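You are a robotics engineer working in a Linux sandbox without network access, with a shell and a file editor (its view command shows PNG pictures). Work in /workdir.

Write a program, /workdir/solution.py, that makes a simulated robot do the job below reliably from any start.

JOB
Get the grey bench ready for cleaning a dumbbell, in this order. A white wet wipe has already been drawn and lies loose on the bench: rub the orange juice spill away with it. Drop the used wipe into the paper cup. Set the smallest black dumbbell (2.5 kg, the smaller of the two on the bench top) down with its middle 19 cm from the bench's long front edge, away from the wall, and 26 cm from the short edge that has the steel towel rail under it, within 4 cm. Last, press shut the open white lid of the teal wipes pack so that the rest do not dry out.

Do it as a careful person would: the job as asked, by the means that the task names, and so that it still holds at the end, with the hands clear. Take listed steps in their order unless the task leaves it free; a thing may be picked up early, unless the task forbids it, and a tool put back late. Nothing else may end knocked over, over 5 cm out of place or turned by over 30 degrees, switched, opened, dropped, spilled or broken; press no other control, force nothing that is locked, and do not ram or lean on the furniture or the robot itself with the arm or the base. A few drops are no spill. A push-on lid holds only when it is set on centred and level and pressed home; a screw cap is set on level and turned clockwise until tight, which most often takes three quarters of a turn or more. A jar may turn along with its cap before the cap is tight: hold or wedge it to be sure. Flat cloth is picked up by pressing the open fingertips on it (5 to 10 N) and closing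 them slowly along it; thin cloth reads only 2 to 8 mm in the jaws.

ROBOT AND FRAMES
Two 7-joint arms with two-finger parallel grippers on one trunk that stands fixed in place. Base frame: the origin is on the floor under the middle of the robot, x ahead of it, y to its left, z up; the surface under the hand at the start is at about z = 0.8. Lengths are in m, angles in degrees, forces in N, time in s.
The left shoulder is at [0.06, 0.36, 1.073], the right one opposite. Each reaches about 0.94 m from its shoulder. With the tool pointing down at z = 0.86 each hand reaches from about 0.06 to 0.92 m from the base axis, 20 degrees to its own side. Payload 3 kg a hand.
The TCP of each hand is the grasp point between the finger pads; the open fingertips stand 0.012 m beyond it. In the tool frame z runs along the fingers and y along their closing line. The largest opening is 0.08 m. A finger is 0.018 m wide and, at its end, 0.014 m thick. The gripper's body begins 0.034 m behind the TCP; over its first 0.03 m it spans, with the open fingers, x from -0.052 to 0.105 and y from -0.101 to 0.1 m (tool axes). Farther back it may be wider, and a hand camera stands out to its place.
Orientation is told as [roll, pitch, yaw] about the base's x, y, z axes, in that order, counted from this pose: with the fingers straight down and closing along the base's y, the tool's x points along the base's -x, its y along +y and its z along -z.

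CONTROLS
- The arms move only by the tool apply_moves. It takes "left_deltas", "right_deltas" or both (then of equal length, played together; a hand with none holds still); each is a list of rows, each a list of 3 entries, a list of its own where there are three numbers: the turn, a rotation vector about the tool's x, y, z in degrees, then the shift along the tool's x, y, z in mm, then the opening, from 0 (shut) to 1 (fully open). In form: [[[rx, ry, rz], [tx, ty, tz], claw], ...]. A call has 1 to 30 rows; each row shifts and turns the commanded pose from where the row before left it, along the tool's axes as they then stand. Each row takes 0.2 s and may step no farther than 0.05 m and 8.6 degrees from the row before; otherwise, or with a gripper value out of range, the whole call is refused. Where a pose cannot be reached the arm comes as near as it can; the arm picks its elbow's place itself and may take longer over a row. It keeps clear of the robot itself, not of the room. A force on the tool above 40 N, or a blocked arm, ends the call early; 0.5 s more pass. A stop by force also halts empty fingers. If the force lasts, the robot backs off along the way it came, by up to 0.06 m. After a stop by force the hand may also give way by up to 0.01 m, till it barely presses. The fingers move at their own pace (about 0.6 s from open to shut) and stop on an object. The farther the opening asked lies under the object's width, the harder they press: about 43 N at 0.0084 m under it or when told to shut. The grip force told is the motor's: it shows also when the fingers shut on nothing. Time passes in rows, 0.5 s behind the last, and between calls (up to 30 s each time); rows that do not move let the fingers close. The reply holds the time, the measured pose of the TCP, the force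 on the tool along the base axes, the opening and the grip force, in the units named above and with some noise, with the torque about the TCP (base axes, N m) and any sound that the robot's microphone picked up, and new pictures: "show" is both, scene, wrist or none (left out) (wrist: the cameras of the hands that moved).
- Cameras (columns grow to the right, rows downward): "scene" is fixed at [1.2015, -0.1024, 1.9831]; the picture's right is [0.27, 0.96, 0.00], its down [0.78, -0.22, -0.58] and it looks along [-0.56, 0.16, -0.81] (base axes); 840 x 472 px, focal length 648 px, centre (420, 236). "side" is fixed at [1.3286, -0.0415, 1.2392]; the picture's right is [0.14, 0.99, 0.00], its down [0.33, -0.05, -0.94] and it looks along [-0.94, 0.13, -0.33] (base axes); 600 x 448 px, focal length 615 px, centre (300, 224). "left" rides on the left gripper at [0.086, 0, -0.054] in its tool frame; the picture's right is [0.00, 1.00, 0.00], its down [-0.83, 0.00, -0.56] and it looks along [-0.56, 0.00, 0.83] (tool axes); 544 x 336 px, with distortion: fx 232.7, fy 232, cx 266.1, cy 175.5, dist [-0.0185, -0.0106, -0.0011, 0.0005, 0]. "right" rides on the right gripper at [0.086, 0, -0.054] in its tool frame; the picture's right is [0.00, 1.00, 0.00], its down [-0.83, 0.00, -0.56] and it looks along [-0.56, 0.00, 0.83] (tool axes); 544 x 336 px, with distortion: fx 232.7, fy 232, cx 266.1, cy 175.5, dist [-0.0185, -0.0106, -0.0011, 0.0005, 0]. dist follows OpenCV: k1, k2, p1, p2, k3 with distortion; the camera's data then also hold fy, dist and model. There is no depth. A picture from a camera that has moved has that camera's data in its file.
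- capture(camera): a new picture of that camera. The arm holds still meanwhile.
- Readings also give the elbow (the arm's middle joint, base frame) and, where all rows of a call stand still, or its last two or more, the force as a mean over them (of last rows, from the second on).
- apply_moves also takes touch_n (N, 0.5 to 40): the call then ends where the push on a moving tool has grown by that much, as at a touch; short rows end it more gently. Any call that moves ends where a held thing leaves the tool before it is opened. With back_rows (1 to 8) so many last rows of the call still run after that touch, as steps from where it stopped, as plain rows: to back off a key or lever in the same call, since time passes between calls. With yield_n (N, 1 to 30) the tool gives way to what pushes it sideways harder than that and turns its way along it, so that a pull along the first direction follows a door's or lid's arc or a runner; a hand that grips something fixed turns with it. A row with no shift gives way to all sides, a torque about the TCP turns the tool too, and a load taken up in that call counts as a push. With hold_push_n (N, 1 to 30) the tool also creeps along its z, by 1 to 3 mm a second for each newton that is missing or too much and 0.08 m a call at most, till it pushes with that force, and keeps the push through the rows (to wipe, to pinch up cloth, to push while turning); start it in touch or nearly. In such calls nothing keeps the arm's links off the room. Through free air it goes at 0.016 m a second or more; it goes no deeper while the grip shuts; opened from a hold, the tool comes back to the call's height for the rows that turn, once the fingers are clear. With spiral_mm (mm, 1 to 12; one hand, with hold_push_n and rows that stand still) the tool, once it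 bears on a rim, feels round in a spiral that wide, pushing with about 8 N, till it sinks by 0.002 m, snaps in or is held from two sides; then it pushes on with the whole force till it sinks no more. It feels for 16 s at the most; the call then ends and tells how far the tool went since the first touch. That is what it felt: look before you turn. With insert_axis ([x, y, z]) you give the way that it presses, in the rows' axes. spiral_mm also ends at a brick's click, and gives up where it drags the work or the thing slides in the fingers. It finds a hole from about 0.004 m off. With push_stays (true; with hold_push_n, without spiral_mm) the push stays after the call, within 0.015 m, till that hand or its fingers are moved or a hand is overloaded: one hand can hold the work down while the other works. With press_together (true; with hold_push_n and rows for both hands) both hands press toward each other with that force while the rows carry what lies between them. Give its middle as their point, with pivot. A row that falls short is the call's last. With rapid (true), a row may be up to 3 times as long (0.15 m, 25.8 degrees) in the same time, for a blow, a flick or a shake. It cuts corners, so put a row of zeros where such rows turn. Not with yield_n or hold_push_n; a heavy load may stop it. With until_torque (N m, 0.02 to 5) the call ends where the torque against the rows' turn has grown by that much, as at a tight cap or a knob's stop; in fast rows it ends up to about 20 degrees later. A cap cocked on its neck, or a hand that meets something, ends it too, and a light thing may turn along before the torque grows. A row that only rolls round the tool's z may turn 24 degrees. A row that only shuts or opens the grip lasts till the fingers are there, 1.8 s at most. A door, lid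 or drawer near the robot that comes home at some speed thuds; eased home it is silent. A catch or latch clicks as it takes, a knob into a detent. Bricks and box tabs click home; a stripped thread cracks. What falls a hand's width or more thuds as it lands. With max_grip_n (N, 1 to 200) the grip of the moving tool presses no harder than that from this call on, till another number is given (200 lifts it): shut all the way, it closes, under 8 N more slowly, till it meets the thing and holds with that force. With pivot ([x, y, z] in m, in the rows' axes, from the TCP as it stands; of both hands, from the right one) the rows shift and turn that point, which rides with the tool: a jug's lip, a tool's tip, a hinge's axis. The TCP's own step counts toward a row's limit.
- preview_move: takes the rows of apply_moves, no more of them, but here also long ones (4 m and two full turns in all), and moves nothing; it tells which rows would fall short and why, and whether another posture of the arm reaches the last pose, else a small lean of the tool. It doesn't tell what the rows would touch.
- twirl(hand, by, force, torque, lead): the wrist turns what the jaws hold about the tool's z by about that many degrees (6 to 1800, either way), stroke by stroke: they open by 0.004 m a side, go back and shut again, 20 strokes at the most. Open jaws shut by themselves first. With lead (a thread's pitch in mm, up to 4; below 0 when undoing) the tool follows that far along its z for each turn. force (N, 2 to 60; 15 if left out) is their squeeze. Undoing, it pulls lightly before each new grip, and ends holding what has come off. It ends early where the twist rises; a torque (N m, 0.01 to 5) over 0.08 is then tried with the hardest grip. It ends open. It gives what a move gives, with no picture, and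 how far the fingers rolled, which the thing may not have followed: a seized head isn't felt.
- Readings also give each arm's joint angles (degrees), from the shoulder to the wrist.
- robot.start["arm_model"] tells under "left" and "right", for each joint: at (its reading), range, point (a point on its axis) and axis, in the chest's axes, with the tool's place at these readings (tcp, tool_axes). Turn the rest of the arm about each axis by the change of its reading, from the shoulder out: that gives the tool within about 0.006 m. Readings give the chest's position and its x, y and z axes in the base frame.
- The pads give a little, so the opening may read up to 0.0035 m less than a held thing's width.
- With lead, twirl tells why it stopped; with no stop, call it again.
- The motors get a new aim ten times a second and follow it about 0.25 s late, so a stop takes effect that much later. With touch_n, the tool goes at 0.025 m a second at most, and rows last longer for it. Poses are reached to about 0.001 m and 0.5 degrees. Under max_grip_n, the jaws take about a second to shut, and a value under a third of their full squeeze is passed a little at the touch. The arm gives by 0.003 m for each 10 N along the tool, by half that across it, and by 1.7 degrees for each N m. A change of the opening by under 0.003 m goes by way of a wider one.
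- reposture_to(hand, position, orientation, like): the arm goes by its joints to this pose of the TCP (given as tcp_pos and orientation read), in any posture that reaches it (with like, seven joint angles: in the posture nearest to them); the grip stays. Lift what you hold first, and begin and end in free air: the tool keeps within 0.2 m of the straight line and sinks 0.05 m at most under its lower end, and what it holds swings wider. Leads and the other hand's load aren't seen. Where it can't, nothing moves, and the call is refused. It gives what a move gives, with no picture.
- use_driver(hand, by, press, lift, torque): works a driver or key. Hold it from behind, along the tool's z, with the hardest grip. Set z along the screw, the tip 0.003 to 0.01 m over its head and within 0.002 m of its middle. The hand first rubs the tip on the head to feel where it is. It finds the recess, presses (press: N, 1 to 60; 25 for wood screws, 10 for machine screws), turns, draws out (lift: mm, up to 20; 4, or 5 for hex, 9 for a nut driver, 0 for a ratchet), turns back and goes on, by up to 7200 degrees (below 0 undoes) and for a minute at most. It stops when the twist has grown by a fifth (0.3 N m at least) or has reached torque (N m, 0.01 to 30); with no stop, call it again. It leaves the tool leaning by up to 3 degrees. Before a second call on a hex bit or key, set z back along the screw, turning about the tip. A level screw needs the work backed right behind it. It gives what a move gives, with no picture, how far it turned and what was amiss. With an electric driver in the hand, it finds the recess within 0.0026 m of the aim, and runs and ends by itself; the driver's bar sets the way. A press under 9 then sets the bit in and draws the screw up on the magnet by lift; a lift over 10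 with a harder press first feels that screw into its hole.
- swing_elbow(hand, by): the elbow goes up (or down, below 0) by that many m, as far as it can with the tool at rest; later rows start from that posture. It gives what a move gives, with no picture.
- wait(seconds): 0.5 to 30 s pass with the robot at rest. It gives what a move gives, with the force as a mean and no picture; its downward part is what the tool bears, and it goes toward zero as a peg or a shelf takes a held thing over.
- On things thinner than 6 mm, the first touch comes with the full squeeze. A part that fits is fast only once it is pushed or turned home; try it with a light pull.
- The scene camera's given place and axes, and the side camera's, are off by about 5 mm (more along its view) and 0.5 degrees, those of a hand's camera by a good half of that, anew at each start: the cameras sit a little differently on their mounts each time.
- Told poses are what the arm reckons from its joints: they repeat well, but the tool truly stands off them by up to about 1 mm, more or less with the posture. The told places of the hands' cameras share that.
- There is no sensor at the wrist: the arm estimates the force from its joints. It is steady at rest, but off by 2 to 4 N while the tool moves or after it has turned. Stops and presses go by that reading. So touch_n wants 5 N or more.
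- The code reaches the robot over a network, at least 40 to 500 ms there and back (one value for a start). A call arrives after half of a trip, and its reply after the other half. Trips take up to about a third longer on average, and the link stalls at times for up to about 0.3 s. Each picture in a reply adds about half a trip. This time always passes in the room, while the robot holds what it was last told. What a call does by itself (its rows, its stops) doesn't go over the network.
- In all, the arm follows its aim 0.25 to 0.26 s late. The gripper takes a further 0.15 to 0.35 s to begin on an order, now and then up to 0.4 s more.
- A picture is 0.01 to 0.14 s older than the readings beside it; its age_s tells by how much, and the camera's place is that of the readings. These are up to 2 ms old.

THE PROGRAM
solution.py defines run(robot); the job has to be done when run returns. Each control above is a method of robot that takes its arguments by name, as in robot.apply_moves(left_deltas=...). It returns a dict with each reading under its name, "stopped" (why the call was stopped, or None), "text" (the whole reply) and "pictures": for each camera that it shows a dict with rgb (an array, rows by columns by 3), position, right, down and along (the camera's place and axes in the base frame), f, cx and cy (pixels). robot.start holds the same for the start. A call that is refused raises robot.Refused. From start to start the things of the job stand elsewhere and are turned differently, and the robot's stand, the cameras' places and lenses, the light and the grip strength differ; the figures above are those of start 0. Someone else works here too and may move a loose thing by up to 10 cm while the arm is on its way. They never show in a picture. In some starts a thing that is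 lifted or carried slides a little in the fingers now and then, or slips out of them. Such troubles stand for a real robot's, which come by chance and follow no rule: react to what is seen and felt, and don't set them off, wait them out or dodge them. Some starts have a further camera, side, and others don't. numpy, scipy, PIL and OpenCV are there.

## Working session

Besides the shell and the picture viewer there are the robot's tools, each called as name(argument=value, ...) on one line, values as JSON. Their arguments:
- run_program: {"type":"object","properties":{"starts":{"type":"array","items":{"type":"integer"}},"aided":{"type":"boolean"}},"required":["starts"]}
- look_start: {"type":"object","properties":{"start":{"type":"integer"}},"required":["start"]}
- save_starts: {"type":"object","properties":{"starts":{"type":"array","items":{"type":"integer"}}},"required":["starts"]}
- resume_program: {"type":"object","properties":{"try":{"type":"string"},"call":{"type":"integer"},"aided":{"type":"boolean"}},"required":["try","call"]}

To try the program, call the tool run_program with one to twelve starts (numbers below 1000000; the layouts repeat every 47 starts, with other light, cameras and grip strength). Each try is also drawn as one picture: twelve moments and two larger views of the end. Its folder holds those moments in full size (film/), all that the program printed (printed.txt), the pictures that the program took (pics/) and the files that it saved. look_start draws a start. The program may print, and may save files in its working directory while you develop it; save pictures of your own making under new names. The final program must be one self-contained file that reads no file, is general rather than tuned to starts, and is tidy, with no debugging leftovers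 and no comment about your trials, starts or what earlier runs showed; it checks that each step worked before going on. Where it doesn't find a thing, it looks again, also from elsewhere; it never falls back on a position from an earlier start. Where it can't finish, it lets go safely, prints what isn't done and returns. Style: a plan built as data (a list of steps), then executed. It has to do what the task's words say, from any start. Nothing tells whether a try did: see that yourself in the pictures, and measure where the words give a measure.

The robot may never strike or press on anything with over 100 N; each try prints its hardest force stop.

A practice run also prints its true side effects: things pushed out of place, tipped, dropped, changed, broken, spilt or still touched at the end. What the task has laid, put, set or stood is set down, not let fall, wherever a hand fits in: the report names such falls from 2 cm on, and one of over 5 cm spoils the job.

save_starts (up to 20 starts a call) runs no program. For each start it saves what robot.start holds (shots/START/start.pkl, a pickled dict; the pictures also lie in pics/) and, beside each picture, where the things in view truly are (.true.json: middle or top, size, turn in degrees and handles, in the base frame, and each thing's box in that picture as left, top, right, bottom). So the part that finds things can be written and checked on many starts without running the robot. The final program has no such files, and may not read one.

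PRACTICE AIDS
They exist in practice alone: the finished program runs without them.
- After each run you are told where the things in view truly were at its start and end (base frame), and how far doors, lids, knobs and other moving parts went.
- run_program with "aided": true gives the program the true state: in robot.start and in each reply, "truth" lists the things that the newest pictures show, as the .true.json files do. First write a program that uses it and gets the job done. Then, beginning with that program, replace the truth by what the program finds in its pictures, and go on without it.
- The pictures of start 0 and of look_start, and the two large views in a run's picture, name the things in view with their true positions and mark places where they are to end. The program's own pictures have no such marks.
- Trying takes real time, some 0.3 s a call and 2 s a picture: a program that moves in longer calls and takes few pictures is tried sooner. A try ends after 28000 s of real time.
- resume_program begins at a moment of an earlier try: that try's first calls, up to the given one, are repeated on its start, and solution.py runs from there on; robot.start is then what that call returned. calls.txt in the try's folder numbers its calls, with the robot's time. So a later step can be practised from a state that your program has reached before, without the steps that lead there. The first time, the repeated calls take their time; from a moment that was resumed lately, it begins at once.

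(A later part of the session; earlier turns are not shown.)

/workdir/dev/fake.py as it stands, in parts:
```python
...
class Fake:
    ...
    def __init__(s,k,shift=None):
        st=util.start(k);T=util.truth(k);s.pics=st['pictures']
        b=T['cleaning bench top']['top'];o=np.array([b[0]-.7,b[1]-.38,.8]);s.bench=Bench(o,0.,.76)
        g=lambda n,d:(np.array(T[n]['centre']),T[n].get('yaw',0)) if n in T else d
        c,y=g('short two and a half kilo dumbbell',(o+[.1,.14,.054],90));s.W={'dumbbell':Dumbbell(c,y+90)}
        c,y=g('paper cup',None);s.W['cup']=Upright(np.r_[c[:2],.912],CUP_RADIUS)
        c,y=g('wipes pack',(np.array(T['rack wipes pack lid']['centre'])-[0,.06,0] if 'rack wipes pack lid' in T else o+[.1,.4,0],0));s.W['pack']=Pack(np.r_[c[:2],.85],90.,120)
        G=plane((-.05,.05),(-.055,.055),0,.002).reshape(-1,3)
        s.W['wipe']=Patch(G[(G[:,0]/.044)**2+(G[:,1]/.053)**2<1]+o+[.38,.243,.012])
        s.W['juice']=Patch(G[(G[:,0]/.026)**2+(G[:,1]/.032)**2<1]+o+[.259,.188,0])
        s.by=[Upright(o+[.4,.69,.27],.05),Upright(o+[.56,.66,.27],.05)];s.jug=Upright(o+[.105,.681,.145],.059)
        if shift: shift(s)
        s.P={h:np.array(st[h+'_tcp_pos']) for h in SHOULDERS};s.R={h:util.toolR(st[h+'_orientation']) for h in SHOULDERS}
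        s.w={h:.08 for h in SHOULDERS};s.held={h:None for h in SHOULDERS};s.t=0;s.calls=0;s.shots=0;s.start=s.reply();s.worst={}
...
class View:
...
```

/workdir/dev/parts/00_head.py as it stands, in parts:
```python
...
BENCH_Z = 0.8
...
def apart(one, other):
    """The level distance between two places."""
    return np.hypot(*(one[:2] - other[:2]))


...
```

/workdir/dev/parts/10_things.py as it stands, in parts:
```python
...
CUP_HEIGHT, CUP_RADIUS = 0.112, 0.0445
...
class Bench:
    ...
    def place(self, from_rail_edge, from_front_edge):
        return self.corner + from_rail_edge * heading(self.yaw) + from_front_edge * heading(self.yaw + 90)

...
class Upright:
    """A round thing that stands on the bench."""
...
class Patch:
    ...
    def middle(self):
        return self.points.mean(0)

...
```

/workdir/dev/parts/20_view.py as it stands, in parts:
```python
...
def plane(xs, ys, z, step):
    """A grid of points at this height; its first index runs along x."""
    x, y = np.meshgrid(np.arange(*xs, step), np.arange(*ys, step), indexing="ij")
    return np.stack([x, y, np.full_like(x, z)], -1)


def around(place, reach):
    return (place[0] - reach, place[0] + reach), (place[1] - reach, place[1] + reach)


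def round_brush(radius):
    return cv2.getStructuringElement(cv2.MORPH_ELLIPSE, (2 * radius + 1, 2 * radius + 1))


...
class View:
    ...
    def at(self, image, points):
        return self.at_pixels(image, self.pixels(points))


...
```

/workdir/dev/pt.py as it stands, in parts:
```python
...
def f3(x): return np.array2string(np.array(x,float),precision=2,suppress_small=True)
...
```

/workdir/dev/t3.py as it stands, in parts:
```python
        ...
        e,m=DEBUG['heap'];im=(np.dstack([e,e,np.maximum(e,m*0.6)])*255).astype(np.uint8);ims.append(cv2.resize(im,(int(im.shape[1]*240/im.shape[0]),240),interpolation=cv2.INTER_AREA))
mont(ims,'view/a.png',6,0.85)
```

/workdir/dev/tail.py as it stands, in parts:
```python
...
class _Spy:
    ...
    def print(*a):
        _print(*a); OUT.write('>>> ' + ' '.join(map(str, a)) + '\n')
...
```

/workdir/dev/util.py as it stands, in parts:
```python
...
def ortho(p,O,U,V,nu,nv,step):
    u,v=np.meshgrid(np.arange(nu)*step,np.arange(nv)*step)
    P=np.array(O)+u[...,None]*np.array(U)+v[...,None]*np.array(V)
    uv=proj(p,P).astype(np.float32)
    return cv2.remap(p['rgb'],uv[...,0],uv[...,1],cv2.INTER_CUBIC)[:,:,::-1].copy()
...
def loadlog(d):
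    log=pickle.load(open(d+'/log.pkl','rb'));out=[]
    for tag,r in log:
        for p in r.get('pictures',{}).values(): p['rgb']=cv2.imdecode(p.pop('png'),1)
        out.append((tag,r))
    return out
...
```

```bash
cd /workdir; grep -n -B12 -A14 "force on the tool\|>>> While" runs/009_start9/trace.txt | cut -c1-260 | head -90; cat runs/009_start9/printed.txt; ls runs/009_start9 runs/009_start9/*/ | head -80; cat dev/util.py dev/pt.py
```

```text
15-   spot wipe [0.699 0.005] score=62.44 err=[-0.006  0.011]
16->>> Done: look over the bench
17-   choose 306 -> [0.699 0.005 0.887 0.    0.    0.   ] gap=0.055 cpu=0.0
18-   choose 255 -> [0.695 0.005 1.018 0.    0.    0.   ] gap=0.128 cpu=0.0
19-13 t=18.5 left n=10 c=1.0  [ 0.696  0.005  1.018  0.2   -0.     0.1  ] F=[1.0, 0.6, -0.6] w=0.0799 ey=0.26  ''
20-14 capture left
21-   spot wipe [0.697 0.008] score=69. err=[-0.008  0.014]
22-   choose 306 -> [0.697 0.008 0.887 0.    0.    0.   ] gap=0.057 cpu=0.0
23-16 t=20.4 left n=4 c=1.0  [ 0.698  0.007  0.888  0.1   -0.1    0.2  ] F=[-0.3, 0.2, -0.6] w=0.0799 ey=0.25  ''
24-17 capture left
25-   spot wipe [0.699 0.005] score=88.8 err=[-0.006  0.011]
26-18 t=21.9 left n=3 c=1.0  [ 0.697  0.008  0.847  0.1   -0.1    0.2  ] F=[-0.8, -0.1, -0.2] w=0.0799 ey=0.24  ''
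27:19 t=24.4 left n=10 c=1.0 {'touch_n': 6} [ 0.697  0.007  0.813  0.1   -0.1    0.2  ] F=[-1.4, 0.9, 0.7] w=0.0799 ey=0.24  'stopped in row 9 (left hand): the force on the tool changed by as much as was asked; the commanded pose now li'
28-20 t=25.2 left n=1 c=1.0  [ 0.697  0.007  0.816  0.1   -0.1    0.2  ] F=[-1.0, 1.0, 0.1] w=0.0799 ey=0.24  ''
29-21 t=28.5 left n=1 c=0.0  [ 0.697  0.007  0.816  0.1   -0.1    0.2  ] F=[-1.0, 1.0, 0.1] w=0.0034 ey=0.24  ''
30-22 t=29.9 left n=4 c=0.0  [ 0.697  0.008  0.872  0.099  0.401 -0.299] F=[-0.1, -0.8, -1.0] w=0.0034 ey=0.24  ''
31-   choose 255 -> [ 0.618 -0.054  1.006  0.     0.     0.   ] gap=0.150 cpu=0.0
32-24 t=31.7 left n=5 c=0.0  [ 0.619 -0.054  1.005  0.099  0.201 -0.3  ] F=[-0.7, 0.4, -0.9] w=0.0034 ey=0.24  ''
33-25 capture left
34-   spot juice [ 0.579 -0.049] score=27.56
35-   choose 2040 -> [   0.563    0.012    0.862 -180.      15.       0.   ] gap=0.019 cpu=0.3
36-27 t=38.3 left n=24 c=0.0  [   0.563    0.011    0.862 -179.766   15.002   -0.427] F=[-1.7, -4.4, -7.4] w=0.0031 ey=0.32  ''
37:28 t=41.3 left n=13 c=0.0 {'touch_n': 6} [  0.564   0.012   0.815 179.847  14.999  -0.431] F=[0.3, 1.4, 3.4] w=0.0031 ey=0.32  'stopped in row 12 (left hand): the force on the tool changed by as much as was asked; the commanded pose now l'
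38-29 t=45.9 left n=20 c=0.0 {'hold_push_n': 5} [  0.563   0.012   0.815 179.913  15.      0.075] F=[0.5, 2.2, 0.3] w=0.0031 ey=0.32  ''
39-30 t=50.6 left n=20 c=0.0 {'hold_push_n': 5} [   0.563    0.012    0.815 -179.961   14.9      0.303] F=[0.3, 0.7, 4.5] w=0.0031 ey=0.32  ''
40-31 t=52.0 left n=4 c=0.0  [   0.562    0.013    0.863 -179.974   15.       0.202] F=[-0.7, 0.2, 1.6] w=0.0031 ey=0.32  ''
41-   choose 255 -> [   0.538   -0.054    1.006 -180.      -0.      -0.   ] gap=0.100 cpu=0.0
42-33 t=53.6 left n=4 c=0.0  [   0.562    0.013    1.004 -179.974   15.       0.202] F=[-1.0, 2.2, 0.3] w=0.0031 ey=0.33  ''
43-34 t=54.7 left n=2 c=0.0  [   0.537   -0.053    1.005 -179.8     -0.001    0.2  ] F=[0.6, 1.5, 1.1] w=0.0031 ey=0.30  ''
44-35 capture left
45-   spot juice [ 0.601 -0.051] score=0.64
46-   choose 2040 -> [   0.598   -0.018    0.862 -180.       0.       0.   ] gap=0.036 cpu=0.0
47-37 t=57.6 left n=5 c=0.0  [   0.598   -0.018    0.86  -179.8     -0.001    0.2  ] F=[1.0, -0.2, 1.3] w=0.0031 ey=0.30  ''
48:38 t=60.6 left n=13 c=0.0 {'touch_n': 6} [   0.599   -0.018    0.815 -179.8     -0.001    0.2  ] F=[-1.5, 1.9, -0.6] w=0.0031 ey=0.29  'stopped in row 12 (left hand): the force on the tool changed by as much as was asked; the commanded pose now l'
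49-39 t=64.0 left n=14 c=0.0 {'hold_push_n': 5} [  0.598  -0.018   0.814 179.7    -0.098   0.301] F=[0.0, 2.1, 5.0] w=0.0031 ey=0.29  ''
50-40 t=67.4 left n=14 c=0.0 {'hold_push_n': 5} [  0.598  -0.019   0.814 179.7    -0.098   0.401] F=[-1.2, 1.7, 5.3] w=0.0031 ey=0.29  ''
51-41 t=68.9 left n=4 c=0.0  [  0.598  -0.018   0.861 179.7    -0.001  -0.1  ] F=[-0.4, 2.8, 0.2] w=0.0031 ey=0.30  ''
52-   choose 255 -> [   0.538   -0.054    1.006 -180.      -0.      -0.   ] gap=0.100 cpu=0.0
53-43 t=70.8 left n=5 c=0.0  [   0.538   -0.054    1.007 -179.7      0.199    0.101] F=[-1.0, 0.5, -0.5] w=0.0031 ey=0.30  ''
54-44 capture left
55-   spot juice None score=0.
56->>> Done: rub the juice away
57-   choose 3366 -> [   0.828    0.104    0.982 -180.      -7.071    7.071] gap=0.161 cpu=0.0
58-   choose 255 -> [   0.753    0.104    1.104 -180.     -10.      -0.   ] gap=0.182 cpu=0.0
59-47 t=73.9 left n=8 c=0.0  [   0.753    0.104    1.104 -179.809   -9.9      0.066] F=[-0.7, 1.1, -0.3] w=0.0031 ey=0.33  ''
60-48 capture left
61-   spot cup [0.828 0.105] score=[1.    0.432] err=[-0.    -0.002]
62-   choose 3366 -> [   0.828    0.105    0.982 -180.      -7.071    7.071] gap=0.160 cpu=0.0
--
89-   spot dumbbell None yaw=52.7 score=[0.182 0.549]
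90-   choose 255 -> [ 0.436 -0.097  1.046 50.     6.428  7.66 ] gap=0.129 cpu=0.0
91-73 t=104.7 right n=4 c=0.75  [ 0.437 -0.097  1.045 49.8    6.584  7.791] F=[1.8, -3.5, -3.4] w=0.0605 ey=-0.33  ''
92-74 capture right
93-   spot dumbbell [ 0.5   -0.052] yaw=-9.7 score=[0.488 0.88 ] err=[-0.003 -0.002]
94-   spot dumbbell [ 0.5   -0.052] yaw=-9.6 score=[0.488 0.939] err=[-0.003 -0.002]
95-   choose 156 -> [ 0.5   -0.052  0.929 -9.597  8.874 -1.501] gap=0.064 cpu=0.0
96-76 t=107.9 right n=8 c=0.75  [ 0.502 -0.053  0.928 -9.992  8.881 -1.464] F=[-1.2, -1.0, -2.5] w=0.0605 ey=-0.29  ''
97-77 capture right
98-   spot dumbbell [ 0.503 -0.046] yaw=170.7 score=[0.535 0.974] err=[0.    0.004]
99-78 t=112.0 right n=15 c=0.75 {'touch_n': 8} [ 0.502 -0.053  0.854 -9.7    8.871 -1.516] F=[0.2, 0.9, 1.1] w=0.0605 ey=-0.27  ''
100-79 t=113.7 right n=1 c=0.0  [ 0.502 -0.052  0.854 -9.723  8.722 -1.796] F=[-1.0, 3.3, 1.6] w=0.034 ey=-0.27  ''
101:80 t=116.0 right n=4 c=0.0  [ 0.505 -0.051  0.88  -9.715  8.443 -1.647] F=[0.4, 0.9, -0.5] w=0.0354 ey=-0.28  'stopped in row 4 (right hand): the force on the tool passed its limit at 40 N (the readings are from after the'
102:>>> While trying to set the small dumbbell in its place: the right arm stopped in row 4 (right hand): the force on the tool passed its limit at 40 N (the readings are from after the stop); the commanded pose is now the measured one.
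103:81 t=117.8 right n=13 c=0.0 {'touch_n': 15} [ 0.507 -0.047  0.884 -9.373  7.321 -2.317] F=[-4.1, 3.4, 21.7] w=0.0 ey=-0.28  'stopped in row 6 (right hand): the force on the tool changed by as much as was asked; the commanded pose now l'
104-82 t=119.8 right n=1 c=0.54  [ 0.507 -0.047  0.883 -9.379  7.206 -2.399] F=[-1.4, -1.0, -0.1] w=0.0432 ey=-0.28  ''
105-84 t=122.9 right n=1 c=0.75  [ 0.507 -0.047  0.883 -9.379  7.206 -2.399] F=[-1.3, -1.1, -0.5] w=0.0602 ey=-0.28  ''
106-85 t=124.5 right n=5 c=0.75  [ 0.506 -0.051  0.949 -9.429  8.222 -1.768] F=[-1.7, -0.7, -1.1] w=0.0602 ey=-0.29  ''
107-86 t=125.3 right n=1 c=0.75  [ 0.506 -0.047  0.958 -9.435  7.712 -1.785] F=[-1.6, -0.1, -0.3] w=0.0602 ey=-0.29  ''
108-87 t=126.8 right n=4 c=0.75  [ 0.507 -0.047  1.009 -9.435  7.712 -1.785] F=[-0.2, 0.2, -0.5] w=0.0602 ey=-0.30  ''
109-88 t=128.6 right n=6 c=0.1  [ 0.62  -0.101  1.139 30.     0.396  0.113] F=[-1.5, -1.8, 0.1] w=0.0071 ey=-0.31  ''
110-89 capture right
111-90 t=130.7 right n=6 c=0.1  [ 0.451 -0.119  1.132 -0.35  28.101  0.012] F=[-0.4, -1.7, -0.4] w=0.0071 ey=-0.33  ''
112-91 capture right
113-92 t=133.0 right n=7 c=0.1  [ 0.448 -0.379  1.151 -0.     0.4   -0.1  ] F=[-1.0, -0.4, 0.4] w=0.0071 ey=-0.37  ''
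114-93 t=134.6 left n=5 c=0.1  [0.599 0.299 1.171 0.1   0.2   0.2  ] F=[-1.2, 1.7, 5.9] w=0.0082 ey=0.34  ''
115-94 capture left
116-95 t=136.3 left n=4 c=0.1  [ 0.476  0.299  1.178  0.105 23.799  0.515] F=[-0.4, 1.4, 6.0] w=0.0082 ey=0.31  ''
117-96 capture left
--
124-100 t=142.8 right n=9 c=0.75  [  0.533  -0.051   1.046 -10.156  10.029  -1.294] F=[-1.4, -1.3, -0.7] w=0.0598 ey=-0.30  ''
125-101 capture right
126-   spot dumbbell [ 0.497 -0.044] yaw=170.5 score=[0.452 0.993] err=[-0.006  0.003]
127-   choose 156 -> [ 0.497 -0.044  0.929 -9.541  8.876 -1.492] gap=0.057 cpu=0.0
128-103 t=144.7 right n=4 c=0.75  [ 0.497 -0.043  0.929 -9.684  9.201 -1.369] F=[-0.6, -1.3, 0.9] w=0.0598 ey=-0.29  ''
129-104 capture right
130-   spot dumbbell [ 0.503 -0.043] yaw=171.0 score=[0.473 0.965] err=[-0.     0.004]
131-105 t=148.7 right n=15 c=0.75 {'touch_n': 8} [ 0.498 -0.043  0.855 -9.684  9.201 -1.369] F=[-0.9, 0.5, 0.7] w=0.0598 ey=-0.28  ''
132-106 t=150.7 right n=1 c=0.0  [ 0.498 -0.044  0.855 -9.676  9.218 -1.27 ] F=[-1.6, -0.7, 1.0] w=0.0337 ey=-0.28  ''
133-107 t=152.3 right n=4 c=0.0  [ 0.498 -0.044  0.869 -9.692  9.283 -1.485] F=[1.9, 1.9, -21.8] w=0.0337 ey=-0.28  ''
134-108 t=153.9 right n=5 c=0.0  [  0.538  -0.047   0.868 -10.092   9.272  -1.55 ] F=[-1.8, 0.5, -24.8] w=0.0337 ey=-0.28  ''
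Done: look over the bench
Done: rub the juice away
Done: drop the wipe into the cup
While trying to set the small dumbbell in its place: the right arm stopped in row 4 (right hand): the force on the tool passed its limit at 40 N (the readings are from after the stop); the commanded pose is now the measured one.
Done: set the small dumbbell in its place
Done: press the lid shut
Done: take the hands away
runs/009_start9:
calls.txt
film
film.png
log.pkl
pics
printed.txt
solution.py
trace.txt

runs/009_start9/film/:
00_0s.png
01_16s.png
02_28s.png
03_52s.png
04_64s.png
05_80s.png
06_92s.png
07_112s.png
08_127s.png
09_151s.png
10_168s.png
11_198s.png

runs/009_start9/pics/:
000_left.json
000_left.png
000_right.json
000_right.png
000_scene.json
000_scene.png
000_side.json
000_side.png
003_right.json
003_right.png
005_right.json
005_right.png
010_left.json
010_left.png
012_left.json
012_left.png
017_left.json
017_left.png
020_left.json
020_left.png
030_left.json
030_left.png
043_left.json
043_left.png
055_left.json
055_left.png
059_left.json
059_left.png
063_left.json
063_left.png
066_left.json
066_left.png
078_left.json
078_left.png
084_right.json
084_right.png
087_right.json
087_right.png
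091_right.json
091_right.png
094_right.json
094_right.png
109_right.json
109_right.png
111_right.json
111_right.png
115_left.json
115_left.png
117_left.json
117_left.png
123_right.json
123_right.png
126_right.json
126_right.png
147_right.json
import json,pickle,glob,os,numpy as np,cv2
from scipy.spatial.transform import Rotation as Rot
np.set_printoptions(precision=4,suppress=True,linewidth=200)
R0=np.diag([-1.,1,-1])
def toolR(o): return Rot.from_euler('xyz',o,degrees=True).as_matrix()@R0
def start(s): return pickle.load(open(f'/workdir/shots/{s}/start.pkl','rb'))
def truth(s):
    T={}
    for f in glob.glob(f'/workdir/shots/{s}/pics/*.true.json'):
        for t in json.load(open(f))['things']: T[t['name']]=t
    return T
def loadpic(f):
    p=json.load(open(f[:-4]+'.json')); p['rgb']=cv2.imread(f)[:,:,::-1].copy(); return p
def proj(p,P):
    d=np.asarray(P,float)-p['position']
    x=d@np.array(p['right']);y=d@np.array(p['down']);z=d@np.array(p['along'])
    x=x/z;y=y/z
    if 'dist' in p:
        k1,k2,p1,p2,k3=p['dist'];r=x*x+y*y;k=1+k1*r+k2*r*r+k3*r**3
        x,y=x*k+2*p1*x*y+p2*(r+2*x*x),y*k+p1*(r+2*y*y)+2*p2*x*y
    return np.stack([p['f']*x+p['cx'],p.get('fy',p['f'])*y+p['cy']],-1)
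def ray(p,uv):
    uv=np.atleast_2d(np.array(uv,float))
    K=np.array([[p['f'],0,p['cx']],[0,p.get('fy',p['f']),p['cy']],[0,0,1]])
    n=cv2.undistortPoints(uv[:,None],K,np.array(p.get('dist',[0]*5),float))[:,0]
    return n[:,:1]*p['right']+n[:,1:]*p['down']+np.array(p['along'])
def onplane(p,uv,n,p0):
    d=ray(p,uv);t=((np.array(p0)-p['position'])@n)/(d@n);return p['position']+d*t[:,None]
def ortho(p,O,U,V,nu,nv,step):
    u,v=np.meshgrid(np.arange(nu)*step,np.arange(nv)*step)
    P=np.array(O)+u[...,None]*np.array(U)+v[...,None]*np.array(V)
    uv=proj(p,P).astype(np.float32)
    return cv2.remap(p['rgb'],uv[...,0],uv[...,1],cv2.INTER_CUBIC)[:,:,::-1].copy()
def grid(im,step,every,u0,v0,su=1,sv=1):
    n=int(round(every/step))
    ov=im.copy()
    for i in range(0,im.shape[1],n): cv2.line(ov,(i,0),(i,im.shape[0]),(0,255,0),1)
    for j in range(0,im.shape[0],n): cv2.line(ov,(0,j),(im.shape[1],j),(0,255,0),1)
    im=cv2.addWeighted(im,.75,ov,.25,0)
    for i in range(0,im.shape[1],n): cv2.putText(im,'%d'%round(1000*(u0+su*i*step)),(i+1,im.shape[0]-4),0,.35,(0,255,255),1)
    for j in range(0,im.shape[0],n): cv2.putText(im,'%d'%round(1000*(v0+sv*j*step)),(1,j+10),0,.35,(0,255,255),1)
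    return im
def loadlog(d):
    log=pickle.load(open(d+'/log.pkl','rb'));out=[]
    for tag,r in log:
        for p in r.get('pictures',{}).values(): p['rgb']=cv2.imdecode(p.pop('png'),1)
        out.append((tag,r))
    return out
def alltruth(log):
    T={}
    for tag,r in log:
        for t in r.get('truth',[]): T.setdefault(t['name'],t)
    return T
import sys,time,glob; sys.path.insert(0,'dev')
from util import *
src=''.join(open(f).read() for f in sorted(glob.glob('dev/parts/[0-3]*.py')))
DEBUG={}
exec(src)
def views_of(log,pairs,greys):
    L=dict(log);out=[]
    for tag,cam in pairs:
        v=View(L[tag],cam,greys.get(cam));greys.setdefault(cam,v.grey);out.append(v)
    return out
SURVEY=[('B','left'),('B','right'),('A','left'),('A','right')]
def f3(x): return np.array2string(np.array(x,float),precision=2,suppress_small=True)
def mm(x): return np.array2string(np.array(x)*1000,precision=1,suppress_small=True)
def timed(f,*a,**k):
    t=time.process_time();r=f(*a,**k);DEBUG['t']=round(time.process_time()-t,1);return r
```

```bash
cd /workdir; for s in 1 18 9; do echo == $s; grep -n "right n=" runs/009_start$s/trace.txt | awk -F'[' '{print}' | grep -E "c=0.0|c=0.54" | cut -c1-200; done; python3 - <<'E'
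import sys; sys.path.insert(0,'dev')
from util import *
log=loadlog('runs/009_start9')
print([t for t,r in log])
print(log[0][1].keys())
E
sed -n 1,5p runs/009_start9/calls.txt; sed -n 78,84p runs/009_start9/calls.txt | cut -c1-400
```

```text
== 1
82:64 t=95.3 right n=1 c=0.0  [ 0.544 -0.092  0.854 -0.677  8.803  0.194] F=[0.9, -0.9, 1.6] w=0.0338 ey=-0.28  ''
83:65 t=96.9 right n=4 c=0.0  [ 0.543 -0.093  0.864 -0.667  9.304  0.288] F=[-2.0, 0.1, -26.3] w=0.0338 ey=-0.28  ''
84:66 t=99.4 right n=5 c=0.0  [ 0.589 -0.07   0.873 -0.716  8.997 -0.311] F=[1.1, -2.9, -25.0] w=0.0338 ey=-0.27  ''
85:67 t=100.3 right n=1 c=0.0  [ 0.588 -0.072  0.867 -1.216  8.994 -0.389] F=[1.5, -1.1, -23.9] w=0.0338 ey=-0.27  ''
86:68 t=102.0 right n=5 c=0.0  [ 0.629 -0.05   0.867 -1.116  8.894 -0.372] F=[-1.2, -1.5, -24.9] w=0.0338 ey=-0.26  ''
87:69 t=104.4 right n=9 c=0.0 {'touch_n': 15} [ 0.63  -0.05   0.854 -1.115  8.695 -0.368] F=[1.3, -0.7, -21.4] w=0.0338 ey=-0.26  'stopped in row 9 (right hand): the force on the tool changed by as mu
88:70 t=105.4 right n=1 c=0.0  [ 0.63  -0.05   0.855 -1.115  8.695 -0.368] F=[1.9, 0.0, -19.7] w=0.0338 ey=-0.26  ''
89:71 t=106.3 right n=1 c=0.0  [ 0.63  -0.05   0.855 -1.115  8.695 -0.368] F=[0.8, -0.3, -13.6] w=0.0338 ey=-0.26  ''
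90:72 t=107.3 right n=1 c=0.0  [ 0.63  -0.05   0.855 -1.115  8.695 -0.368] F=[0.9, -0.6, -10.3] w=0.0338 ey=-0.26  ''
91:73 t=108.2 right n=1 c=0.0  [ 0.63  -0.05   0.855 -1.115  8.695 -0.368] F=[0.0, -1.1, -3.8] w=0.0338 ey=-0.26  ''
92:74 t=111.4 right n=1 c=0.54  [ 0.63  -0.051  0.853 -1.123  8.793 -0.47 ] F=[0.9, -1.1, 1.2] w=0.0429 ey=-0.26  ''
== 18
101:78 t=110.3 right n=1 c=0.0  [  0.412  -0.089   0.855 -38.5     7.278  -5.789] F=[0.4, -0.4, -0.3] w=0.0338 ey=-0.29  ''
102:79 t=111.9 right n=4 c=0.0  [  0.412  -0.089   0.866 -38.475   7.544  -5.616] F=[-1.6, -3.3, -25.4] w=0.0336 ey=-0.30  ''
103:80 t=115.6 right n=11 c=0.0  [  0.495  -0.018   0.868 -38.508   7.059  -5.743] F=[0.1, -0.7, -25.6] w=0.0336 ey=-0.26  ''
104:81 t=118.1 right n=11 c=0.0  [  0.552   0.028   0.868 -38.508   7.059  -5.743] F=[1.6, 0.7, -25.9] w=0.0334 ey=-0.23  'stopped in row 9 (right hand): the force on the tool passed its limit at 40 N
106:82 t=120.2 right n=9 c=0.0 {'touch_n': 15} [  0.551   0.028   0.859 -38.508   6.981  -5.681] F=[1.1, 0.7, -20.7] w=0.0334 ey=-0.23  'stopped in row 7 (right hand): the force on the tool changed by
107:83 t=121.2 right n=1 c=0.0  [  0.552   0.028   0.859 -38.5     7.043  -5.603] F=[-3.2, 0.3, -18.7] w=0.0334 ey=-0.23  ''
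108:84 t=122.1 right n=1 c=0.0  [  0.552   0.028   0.859 -38.5     7.122  -5.665] F=[-1.6, -0.2, -12.4] w=0.0334 ey=-0.23  ''
109:85 t=123.0 right n=1 c=0.0  [  0.552   0.028   0.859 -38.508   7.059  -5.743] F=[-0.8, -0.9, -8.8] w=0.0334 ey=-0.23  ''
110:86 t=124.0 right n=1 c=0.0  [  0.552   0.028   0.859 -38.6     7.112  -5.677] F=[-2.0, -0.3, -3.3] w=0.0334 ey=-0.23  ''
111:87 t=126.9 right n=1 c=0.54  [  0.551   0.027   0.858 -38.524   6.934  -5.901] F=[-0.5, 0.0, 0.3] w=0.0434 ey=-0.23  ''
143:114 t=164.0 right n=1 c=0.0  [  0.553   0.028   0.855 -38.469   7.293  -5.288] F=[1.2, -0.8, 2.0] w=0.0336 ey=-0.23  ''
144:115 t=165.5 right n=4 c=0.0  [  0.552   0.027   0.859 -38.46    7.434  -5.272] F=[0.8, -1.2, -22.8] w=0.0334 ey=-0.23  ''
145:116 t=167.6 right n=3 c=0.0  [  0.553   0.028   0.878 -38.392   6.959  -5.387] F=[-0.1, 0.6, -23.7] w=0.0334 ey=-0.24  ''
146:117 t=169.0 right n=3 c=0.0  [  0.552   0.029   0.868 -38.408   7.148  -5.793] F=[0.2, -1.3, -22.7] w=0.0334 ey=-0.24  ''
147:118 t=170.1 right n=2 c=0.0  [  0.566   0.039   0.867 -38.408   7.148  -5.793] F=[0.0, -1.1, -24.6] w=0.0334 ey=-0.23  ''
148:119 t=171.2 right n=2 c=0.0  [  0.58    0.05    0.868 -38.408   7.148  -5.793] F=[-0.2, -1.3, -24.9] w=0.0334 ey=-0.22  ''
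149:120 t=173.6 right n=9 c=0.0 {'touch_n': 15} [  0.581   0.05    0.855 -38.476   7.309  -5.429] F=[1.7, -0.8, -20.7] w=0.0334 ey=-0.22  'stopped in row 8 (right hand): the force on the tool changed 
150:121 t=174.5 right n=1 c=0.0  [  0.581   0.05    0.855 -38.5     7.2    -5.727] F=[-0.5, -1.6, -19.0] w=0.0334 ey=-0.22  ''
151:122 t=175.4 right n=1 c=0.0  [  0.581   0.05    0.855 -38.492   7.263  -5.649] F=[-1.2, -1.3, -15.6] w=0.0334 ey=-0.22  ''
152:123 t=176.3 right n=1 c=0.0  [  0.581   0.05    0.855 -38.408   7.148  -5.793] F=[-0.5, -2.5, -13.6] w=0.0334 ey=-0.22  ''
153:124 t=177.3 right n=1 c=0.0  [  0.581   0.05    0.855 -38.508   7.137  -5.806] F=[-1.1, -2.3, -8.8] w=0.0334 ey=-0.22  ''
154:125 t=178.2 right n=1 c=0.0  [  0.581   0.05    0.855 -38.5     7.2    -5.727] F=[-2.0, -2.0, -7.8] w=0.0334 ey=-0.22  ''
155:126 t=179.1 right n=1 c=0.0  [  0.581   0.05    0.855 -38.5     7.122  -5.665] F=[-3.9, -3.3, -4.0] w=0.0334 ey=-0.22  ''
156:127 t=182.0 right n=1 c=0.54  [  0.58    0.05    0.854 -38.431   6.647  -5.781] F=[0.2, 1.1, 0.0] w=0.0434 ey=-0.22  ''
== 9
100:79 t=113.7 right n=1 c=0.0  [ 0.502 -0.052  0.854 -9.723  8.722 -1.796] F=[-1.0, 3.3, 1.6] w=0.034 ey=-0.27  ''
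101:80 t=116.0 right n=4 c=0.0  [ 0.505 -0.051  0.88  -9.715  8.443 -1.647] F=[0.4, 0.9, -0.5] w=0.0354 ey=-0.28  'stopped in row 4 (right hand): the force on the tool passed its limit at 40 N (the re
103:81 t=117.8 right n=13 c=0.0 {'touch_n': 15} [ 0.507 -0.047  0.884 -9.373  7.321 -2.317] F=[-4.1, 3.4, 21.7] w=0.0 ey=-0.28  'stopped in row 6 (right hand): the force on the tool changed by as much
104:82 t=119.8 right n=1 c=0.54  [ 0.507 -0.047  0.883 -9.379  7.206 -2.399] F=[-1.4, -1.0, -0.1] w=0.0432 ey=-0.28  ''
132:106 t=150.7 right n=1 c=0.0  [ 0.498 -0.044  0.855 -9.676  9.218 -1.27 ] F=[-1.6, -0.7, 1.0] w=0.0337 ey=-0.28  ''
133:107 t=152.3 right n=4 c=0.0  [ 0.498 -0.044  0.869 -9.692  9.283 -1.485] F=[1.9, 1.9, -21.8] w=0.0337 ey=-0.28  ''
134:108 t=153.9 right n=5 c=0.0  [  0.538  -0.047   0.868 -10.092   9.272  -1.55 ] F=[-1.8, 0.5, -24.8] w=0.0337 ey=-0.28  ''
135:109 t=156.3 right n=5 c=0.0  [  0.578  -0.05    0.868 -10.084   9.29   -1.451] F=[0.7, 0.4, -25.4] w=0.0337 ey=-0.27  ''
136:110 t=158.6 right n=9 c=0.0 {'touch_n': 15} [  0.578  -0.05    0.855 -10.092   9.075  -1.514] F=[-0.1, -0.7, -20.6] w=0.0337 ey=-0.27  'stopped in row 8 (right hand): the force on the tool changed
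137:111 t=159.5 right n=1 c=0.0  [  0.578  -0.049   0.855 -10.184   8.992  -1.414] F=[-3.8, -0.2, -19.2] w=0.0337 ey=-0.27  ''
138:112 t=160.3 right n=1 c=0.0  [  0.579  -0.049   0.855 -10.092   8.878  -1.479] F=[-3.0, -0.2, -13.8] w=0.0337 ey=-0.27  ''
139:113 t=161.2 right n=1 c=0.0  [  0.579  -0.049   0.855 -10.092   8.878  -1.479] F=[-2.3, -0.8, -9.3] w=0.0337 ey=-0.27  ''
140:114 t=162.0 right n=1 c=0.0  [  0.579  -0.049   0.855 -10.092   8.878  -1.479] F=[-3.3, -0.6, -5.2] w=0.0337 ey=-0.27  ''
141:115 t=164.8 right n=1 c=0.54  [  0.578  -0.05    0.854 -10.      8.962  -1.58 ] F=[-1.8, 0.0, 0.3] w=0.0435 ey=-0.27  ''
[3, 5, 8, 10, 14, 17, 25, 35, 44, 48, 51, 54, 63, 68, 71, 74, 77, 89, 91, 94, 96, 101, 104, 122, 127, 130, 138]
dict_keys(['stopped', 'time', 'left_tcp_pos', 'left_orientation', 'left_contact_force', 'left_torque', 'left_width', 'left_finger_force', 'left_joint angles', 'left_elbow', 'right_tcp_pos', 'right_orientation', 'right_contact_force', 'right_torque', 'right_width', 'right_finger_force', 'right_joint angles', 'right_elbow', 'chest position', 'chest axes', 'truth', 'arm_model', "left joints allow a turn about the tool's z of", "right joints allow a turn about the tool's z of", 'taken', 'pictures'])
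1 1.4 s apply_moves
2 2.9 s apply_moves
3 3.0 s capture
4 4.9 s apply_moves
5 5.1 s capture
78 112.0 s apply_moves
79 113.7 s apply_moves
80 116.0 s apply_moves
81 117.8 s apply_moves
82 119.8 s apply_moves
83 121.4 s wait
84 122.9 s apply_moves
```

```bash
cd /workdir; grep -rhoE "(stopped in row|fell short|falls? short|commanded pose)[^\\\\]{0,330}" runs/00[2-8]*/printed.txt | sed -E 's/[0-9]+(\.[0-9]+)?/N/g' | sort | uniq -c | sort -rn | head -20 | cut -c1-420
```

```text
      3 stopped in row N (left hand): the force on the tool changed by as much as was asked; the commanded pose now lies on the row's line, as far along as the tool got {'stopped in row N (left hand)': "the force on the tool changed by as much as was asked; the commanded pose now lies on the row's line, as far along as the tool got"}
      1 stopped in row N (right hand): the force on the tool changed by as much as {}
      1 stopped in row N (left hand): the force on the tool changed by as much as was asked; the commanded pose now lies on the row's line, as far along as the tool got
      1 stopped in row N (left hand): the force on the tool changed by as much as w {'heard': 'click'}
      1 fall short: row N (row N: the arm is stretched; short by N m and N degrees; no clear posture reaches the last pose from here)
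```

```bash
cd /workdir; python3 - <<'E'
import sys; sys.path.insert(0,'dev')
from util import *
ims=[]
for s in (1,9,18):
    log=loadlog(f'runs/009_start{s}')
    tr=open(f'runs/009_start{s}/trace.txt').read().split('\n')
    # captures followed by spot cup
    caps=[int(tr[i].split()[0]) for i in range(len(tr)-1) if 'capture' in tr[i] and any('spot cup' in tr[j] for j in (i+1,))]
    print(s,caps)
    L=dict(log)
    for c in caps[-3:]:
        r=L[c]; p=r['pictures']['left']
        T={t['name']:t for t in r['truth']}
        cup=T['paper cup']; top=np.array([*cup['centre'][:2],0.912])
        im=ortho(p,top+[0.06,0.06,0],[0,-1,0],[-1,0,0],300,300,0.0004)
        cv2.putText(im,f'{s} {c}',(3,14),0,.5,(0,255,0),1)
        print(c,p['position'],top,[ (t['name'],t.get('centre')) for t in r['truth'] if 'wipe' in t['name'] and 'pack' not in t['name']])
        ims.append(im)
cv2.imwrite('view/a.png',np.vstack([np.hstack(ims[i:i+3]) for i in range(0,9,3)]))
E
```

```text
1 [10, 38, 41, 48]
38 [0.6564 0.2955 1.1711] [0.612 0.306 0.912] [('drawn wet wipe', [0.564, 0.313, 1.107]), ('wet wipe', [0.491, 0.133, 0.834])]
41 [0.7076 0.2912 1.0188] [0.612 0.306 0.912] [('drawn wet wipe', [0.606, 0.309, 0.972]), ('wet wipe', [0.491, 0.133, 0.834])]
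48 [0.6185 0.3039 1.1721] [0.612 0.306 0.912] [('drawn wet wipe', [0.609, 0.304, 0.814]), ('wet wipe', [0.491, 0.133, 0.834])]
9 [10, 48, 51, 54, 63, 96]
54 [0.8272 0.1052 1.1725] [0.828 0.107 0.912] [('drawn wet wipe', [0.746, 0.106, 1.096]), ('wet wipe', [0.406, 0.16, 0.834])]
63 [0.8312 0.1056 1.174 ] [0.828 0.107 0.912] [('drawn wet wipe', [0.826, 0.102, 0.813]), ('wet wipe', [0.406, 0.16, 0.834])]
96 [0.4188 0.3    1.2625] [0.828 0.107 0.912] [('drawn wet wipe', [0.826, 0.102, 0.813]), ('wet wipe', [0.406, 0.16, 0.834])]
18 [10, 38, 41, 48, 68, 101]
48 [0.5044 0.3795 1.1746] [0.506 0.422 0.912] [('drawn wet wipe', [0.504, 0.423, 0.814]), ('wet wipe', [0.441, 0.299, 0.834])]
68 [0.418  0.3005 1.2624] [0.506 0.422 0.912] [('drawn wet wipe', [0.504, 0.423, 0.814]), ('wet wipe', [0.441, 0.299, 0.834])]
101 [0.4181 0.3002 1.2617] [0.506 0.422 0.912] [('drawn wet wipe', [0.504, 0.423, 0.814]), ('wet wipe', [0.441, 0.299, 0.834])]
```

View /workdir/view/a.png

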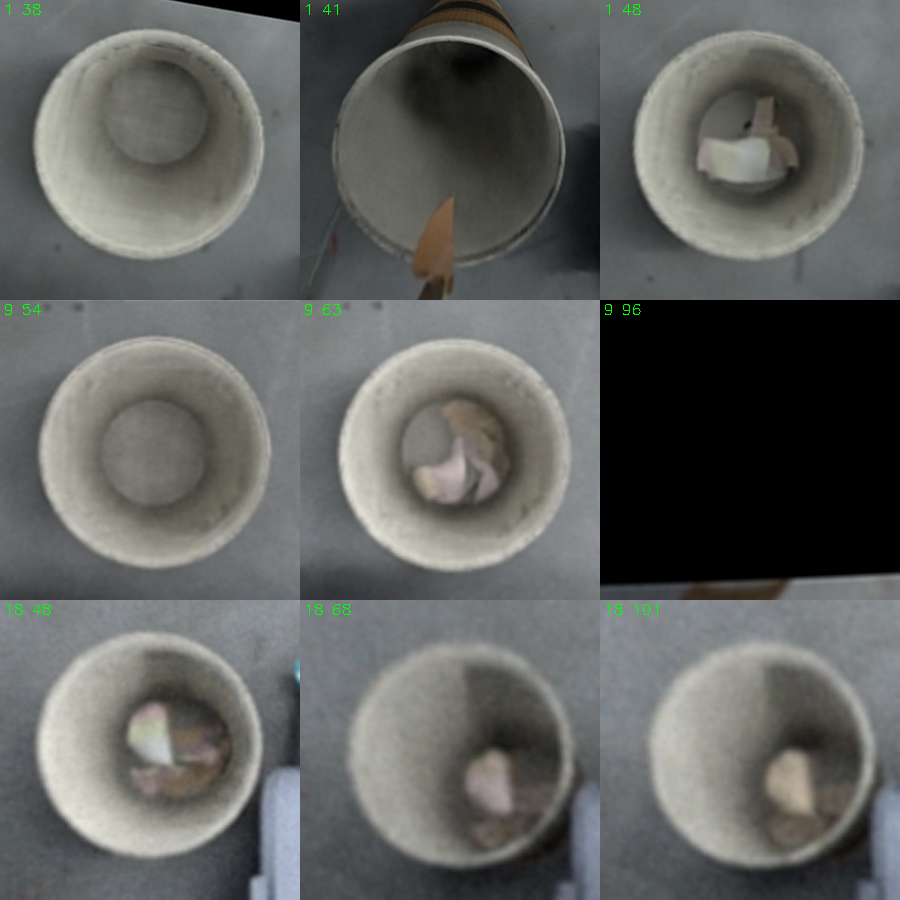

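```bash
cd /workdir; cat > dev/t5.py <<'E'
exec(open('dev/pt.py').read())
def feats(view,cup):
    grid=plane(*around(cup.middle,0.03),BENCH_Z+0.015,0.001)
    at_rim=view.place+(grid-view.place)*(view.place[2]-cup.middle[2])/(view.place[2]-grid[0,0,2])
    ok=(np.linalg.norm((grid-cup.middle)[...,:2],axis=-1)<0.024)&(np.linalg.norm(at_rim-cup.middle,axis=-1)<CUP_RADIUS-0.008)
    light=view.at(cv2.GaussianBlur(view.light,(0,0),0.7),grid); blue=view.at(view.blue,grid)
    ok&=np.isfinite(light)
    if ok.sum()<300: return None
    light=np.nan_to_num(light,nan=np.nanmean(light))
    e=cv2.morphologyEx(light,cv2.MORPH_GRADIENT,round_brush(2))
    return ok.sum(), np.ptp(np.percentile(light[ok],[5,95])), np.percentile(e[ok],85), np.ptp(np.percentile(blue[ok],[5,95])), np.mean(e[ok]>0.15)
for d in sorted(glob.glob('runs/00[79]_*')+glob.glob('runs/01*')):
    if not os.path.exists(d+'/log.pkl'): continue
    log=loadlog(d); greys={}
    for tag,r in log:
        if 'left' not in r.get('pictures',{}) or 'truth' not in r: continue
        T={t['name']:t for t in r['truth']}
        v=View(r,'left',greys.get('left')); greys.setdefault('left',v.grey)
        if 'paper cup' not in T: continue
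        cup=Upright(np.array([*T['paper cup']['centre'][:2],0.912]),CUP_RADIUS)
        f=feats(v,cup)
        w=T.get('drawn wet wipe'); inside=w is not None and apart(np.array(w['centre']),cup.middle)<0.03 and w['centre'][2]<0.9
        if f: print(d,tag,'IN ' if inside else 'out',f3(v.place-cup.middle),f3(f))
E
python3 dev/t5.py
```

```text
runs/007_start1 start out [-0.13  0.05  0.34] [1146.      0.48    0.12    0.02    0.06]
runs/007_start1 A out [-0.19 -0.01  0.35] [498.     0.41   0.16   0.02   0.18]
runs/007_start1 B out [-0.1  -0.01  0.31] [1597.      0.5     0.12    0.02    0.09]
runs/007_start1 high1 out [-0.11 -0.    0.23] [1167.      0.6     0.15    0.02    0.17]
runs/007_start12 B out [-0.12  0.13  0.31] [497.     0.21   0.12   0.01   0.13]
runs/007_start12 high1 out [-0.11  0.    0.23] [1163.      0.44    0.19    0.04    0.19]
runs/007_start15 high1 out [-0.11 -0.    0.23] [1172.      0.64    0.18    0.02    0.2 ]
runs/007_start18 start out [-0.17 -0.06  0.36] [658.     0.52   0.15   0.04   0.16]
runs/007_start18 A out [-0.09 -0.12  0.35] [1052.      0.5     0.13    0.03    0.1 ]
runs/007_start18 B out [ 0.01 -0.12  0.31] [1175.      0.6     0.15    0.05    0.13]
runs/007_start18 high1 out [-0.11  0.    0.23] [1166.      0.58    0.16    0.03    0.17]
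runs/007_start19 high1 out [-0.11 -0.    0.23] [1175.      0.36    0.09    0.02    0.02]
runs/007_start54 high1 out [-0.11  0.    0.23] [1166.      0.55    0.16    0.03    0.16]
runs/007_start56 high1 out [-0.11  0.    0.23] [1172.      0.62    0.16    0.03    0.17]
runs/007_start8 B out [-0.15 -0.08  0.31] [603.     0.57   0.18   0.06   0.23]
runs/007_start8 high1 out [-0.11  0.    0.23] [1179.      0.63    0.16    0.04    0.19]
runs/009_start1 8 out [-0.1  -0.01  0.31] [1597.      0.52    0.12    0.02    0.08]
runs/009_start1 38 out [ 0.04 -0.01  0.26] [1790.      0.34    0.09    0.02    0.05]
runs/009_start1 48 IN  [ 0.01 -0.    0.26] [1790.      1.      0.4     0.16    0.47]
runs/009_start18 8 out [ 0.01 -0.12  0.31] [1096.      0.59    0.15    0.05    0.14]
runs/009_start18 10 out [-0.09 -0.12  0.35] [1054.      0.46    0.13    0.03    0.08]
runs/009_start18 38 out [-0.   -0.05  0.26] [1790.      0.43    0.11    0.03    0.06]
runs/009_start18 41 out [ 0.01 -0.08  0.13] [1112.      0.35    0.14    0.03    0.13]
runs/009_start18 48 IN  [-0.   -0.04  0.26] [1790.      0.96    0.32    0.22    0.51]
runs/009_start18 66 IN  [ 0.01 -0.12  0.31] [1198.      1.27    0.47    0.12    0.67]
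runs/009_start18 68 IN  [-0.09 -0.12  0.35] [1034.      0.94    0.35    0.1     0.51]
runs/009_start18 99 IN  [ 0.01 -0.12  0.31] [1178.      1.28    0.46    0.09    0.65]
runs/009_start18 101 IN  [-0.09 -0.12  0.35] [1029.      0.92    0.34    0.11    0.49]
runs/009_start9 48 out [ 0.   -0.    0.26] [1790.      0.25    0.07    0.02    0.  ]
runs/009_start9 51 out [0.08 0.01 0.13] [1130.      0.46    0.21    0.06    0.32]
runs/009_start9 54 out [-0.   -0.    0.26] [1790.      0.25    0.07    0.02    0.  ]
runs/009_start9 63 IN  [ 0.   -0.    0.26] [1790.      0.54    0.24    0.16    0.3 ]
```

```bash
cd /workdir; python3 - <<'E'
import sys; sys.path.insert(0,'dev')
from util import *
ims=[]
for s in (1,9,18):
    log=loadlog(f'runs/009_start{s}')
    for c,r in log[-3:]:
        p=r['pictures']['left']
        T={t['name']:t for t in r['truth']}
        top=np.array([*T['wipes pack']['centre'][:2],0.85])
        im=ortho(p,top+[-0.15,0.15,0],[1,0,0],[0,-1,0],375,375,0.0008)
        cv2.putText(im,f'{s} {c}',(3,14),0,.5,(0,255,0),1)
        ims.append(im)
cv2.imwrite('view/a.png',np.vstack([np.hstack(ims[i:i+3]) for i in range(0,9,3)]))
E
grep -h "spot pack" runs/009_*/trace.txt; for s in 1 9 18; do grep -o "ey=[0-9.]*" runs/009_start$s/trace.txt | sort | tail -1; done
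```

```text
   spot pack [0.489 0.132] yaw=89.9 lid=125 score=[0.571 0.998] err=[-0.001 -0.001]
   spot pack [0.488 0.133] yaw=89.6 lid=125 score=[0.781 1.   ] err=[-0.002  0.   ]
   spot pack [0.488 0.13 ] yaw=90.0 lid=130 score=[0.604 1.   ] err=[-0.002 -0.003]
   spot pack [0.488 0.134] yaw=89.4 lid=0 score=[0.794 0.689] err=[-0.002  0.001]
   spot pack [0.438 0.295] yaw=89.7 lid=125 score=[0.66 1.  ] err=[-0.002 -0.004]
   spot pack [0.438 0.295] yaw=89.9 lid=125 score=[0.651 1.   ] err=[-0.002 -0.004]
   spot pack [0.439 0.295] yaw=90.0 lid=125 score=[0.655 1.   ] err=[-0.001 -0.004]
   spot pack [0.443 0.299] yaw=89.9 lid=125 score=[0.807 1.   ] err=[0.003 0.   ]
   spot pack [0.442 0.3  ] yaw=90.6 lid=100 score=[0.727 0.813] err=[0.002 0.001]
   spot pack [0.443 0.299] yaw=89.8 lid=0 score=[0.812 0.647] err=[0.003 0.   ]
   spot pack [0.402 0.159] yaw=90.3 lid=125 score=[0.628 0.997] err=[-0.003 -0.001]
   spot pack [0.401 0.158] yaw=90.3 lid=125 score=[0.628 0.992] err=[-0.004 -0.002]
   spot pack [0.404 0.158] yaw=89.7 lid=130 score=[0.749 1.   ] err=[-0.001 -0.002]
   spot pack [0.403 0.158] yaw=90.6 lid=130 score=[0.573 0.943] err=[-0.002 -0.002]
   spot pack [0.404 0.159] yaw=89.8 lid=0 score=[0.764 0.59 ] err=[-0.001 -0.001]
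ey=0.41
ey=0.36
ey=0.40
```

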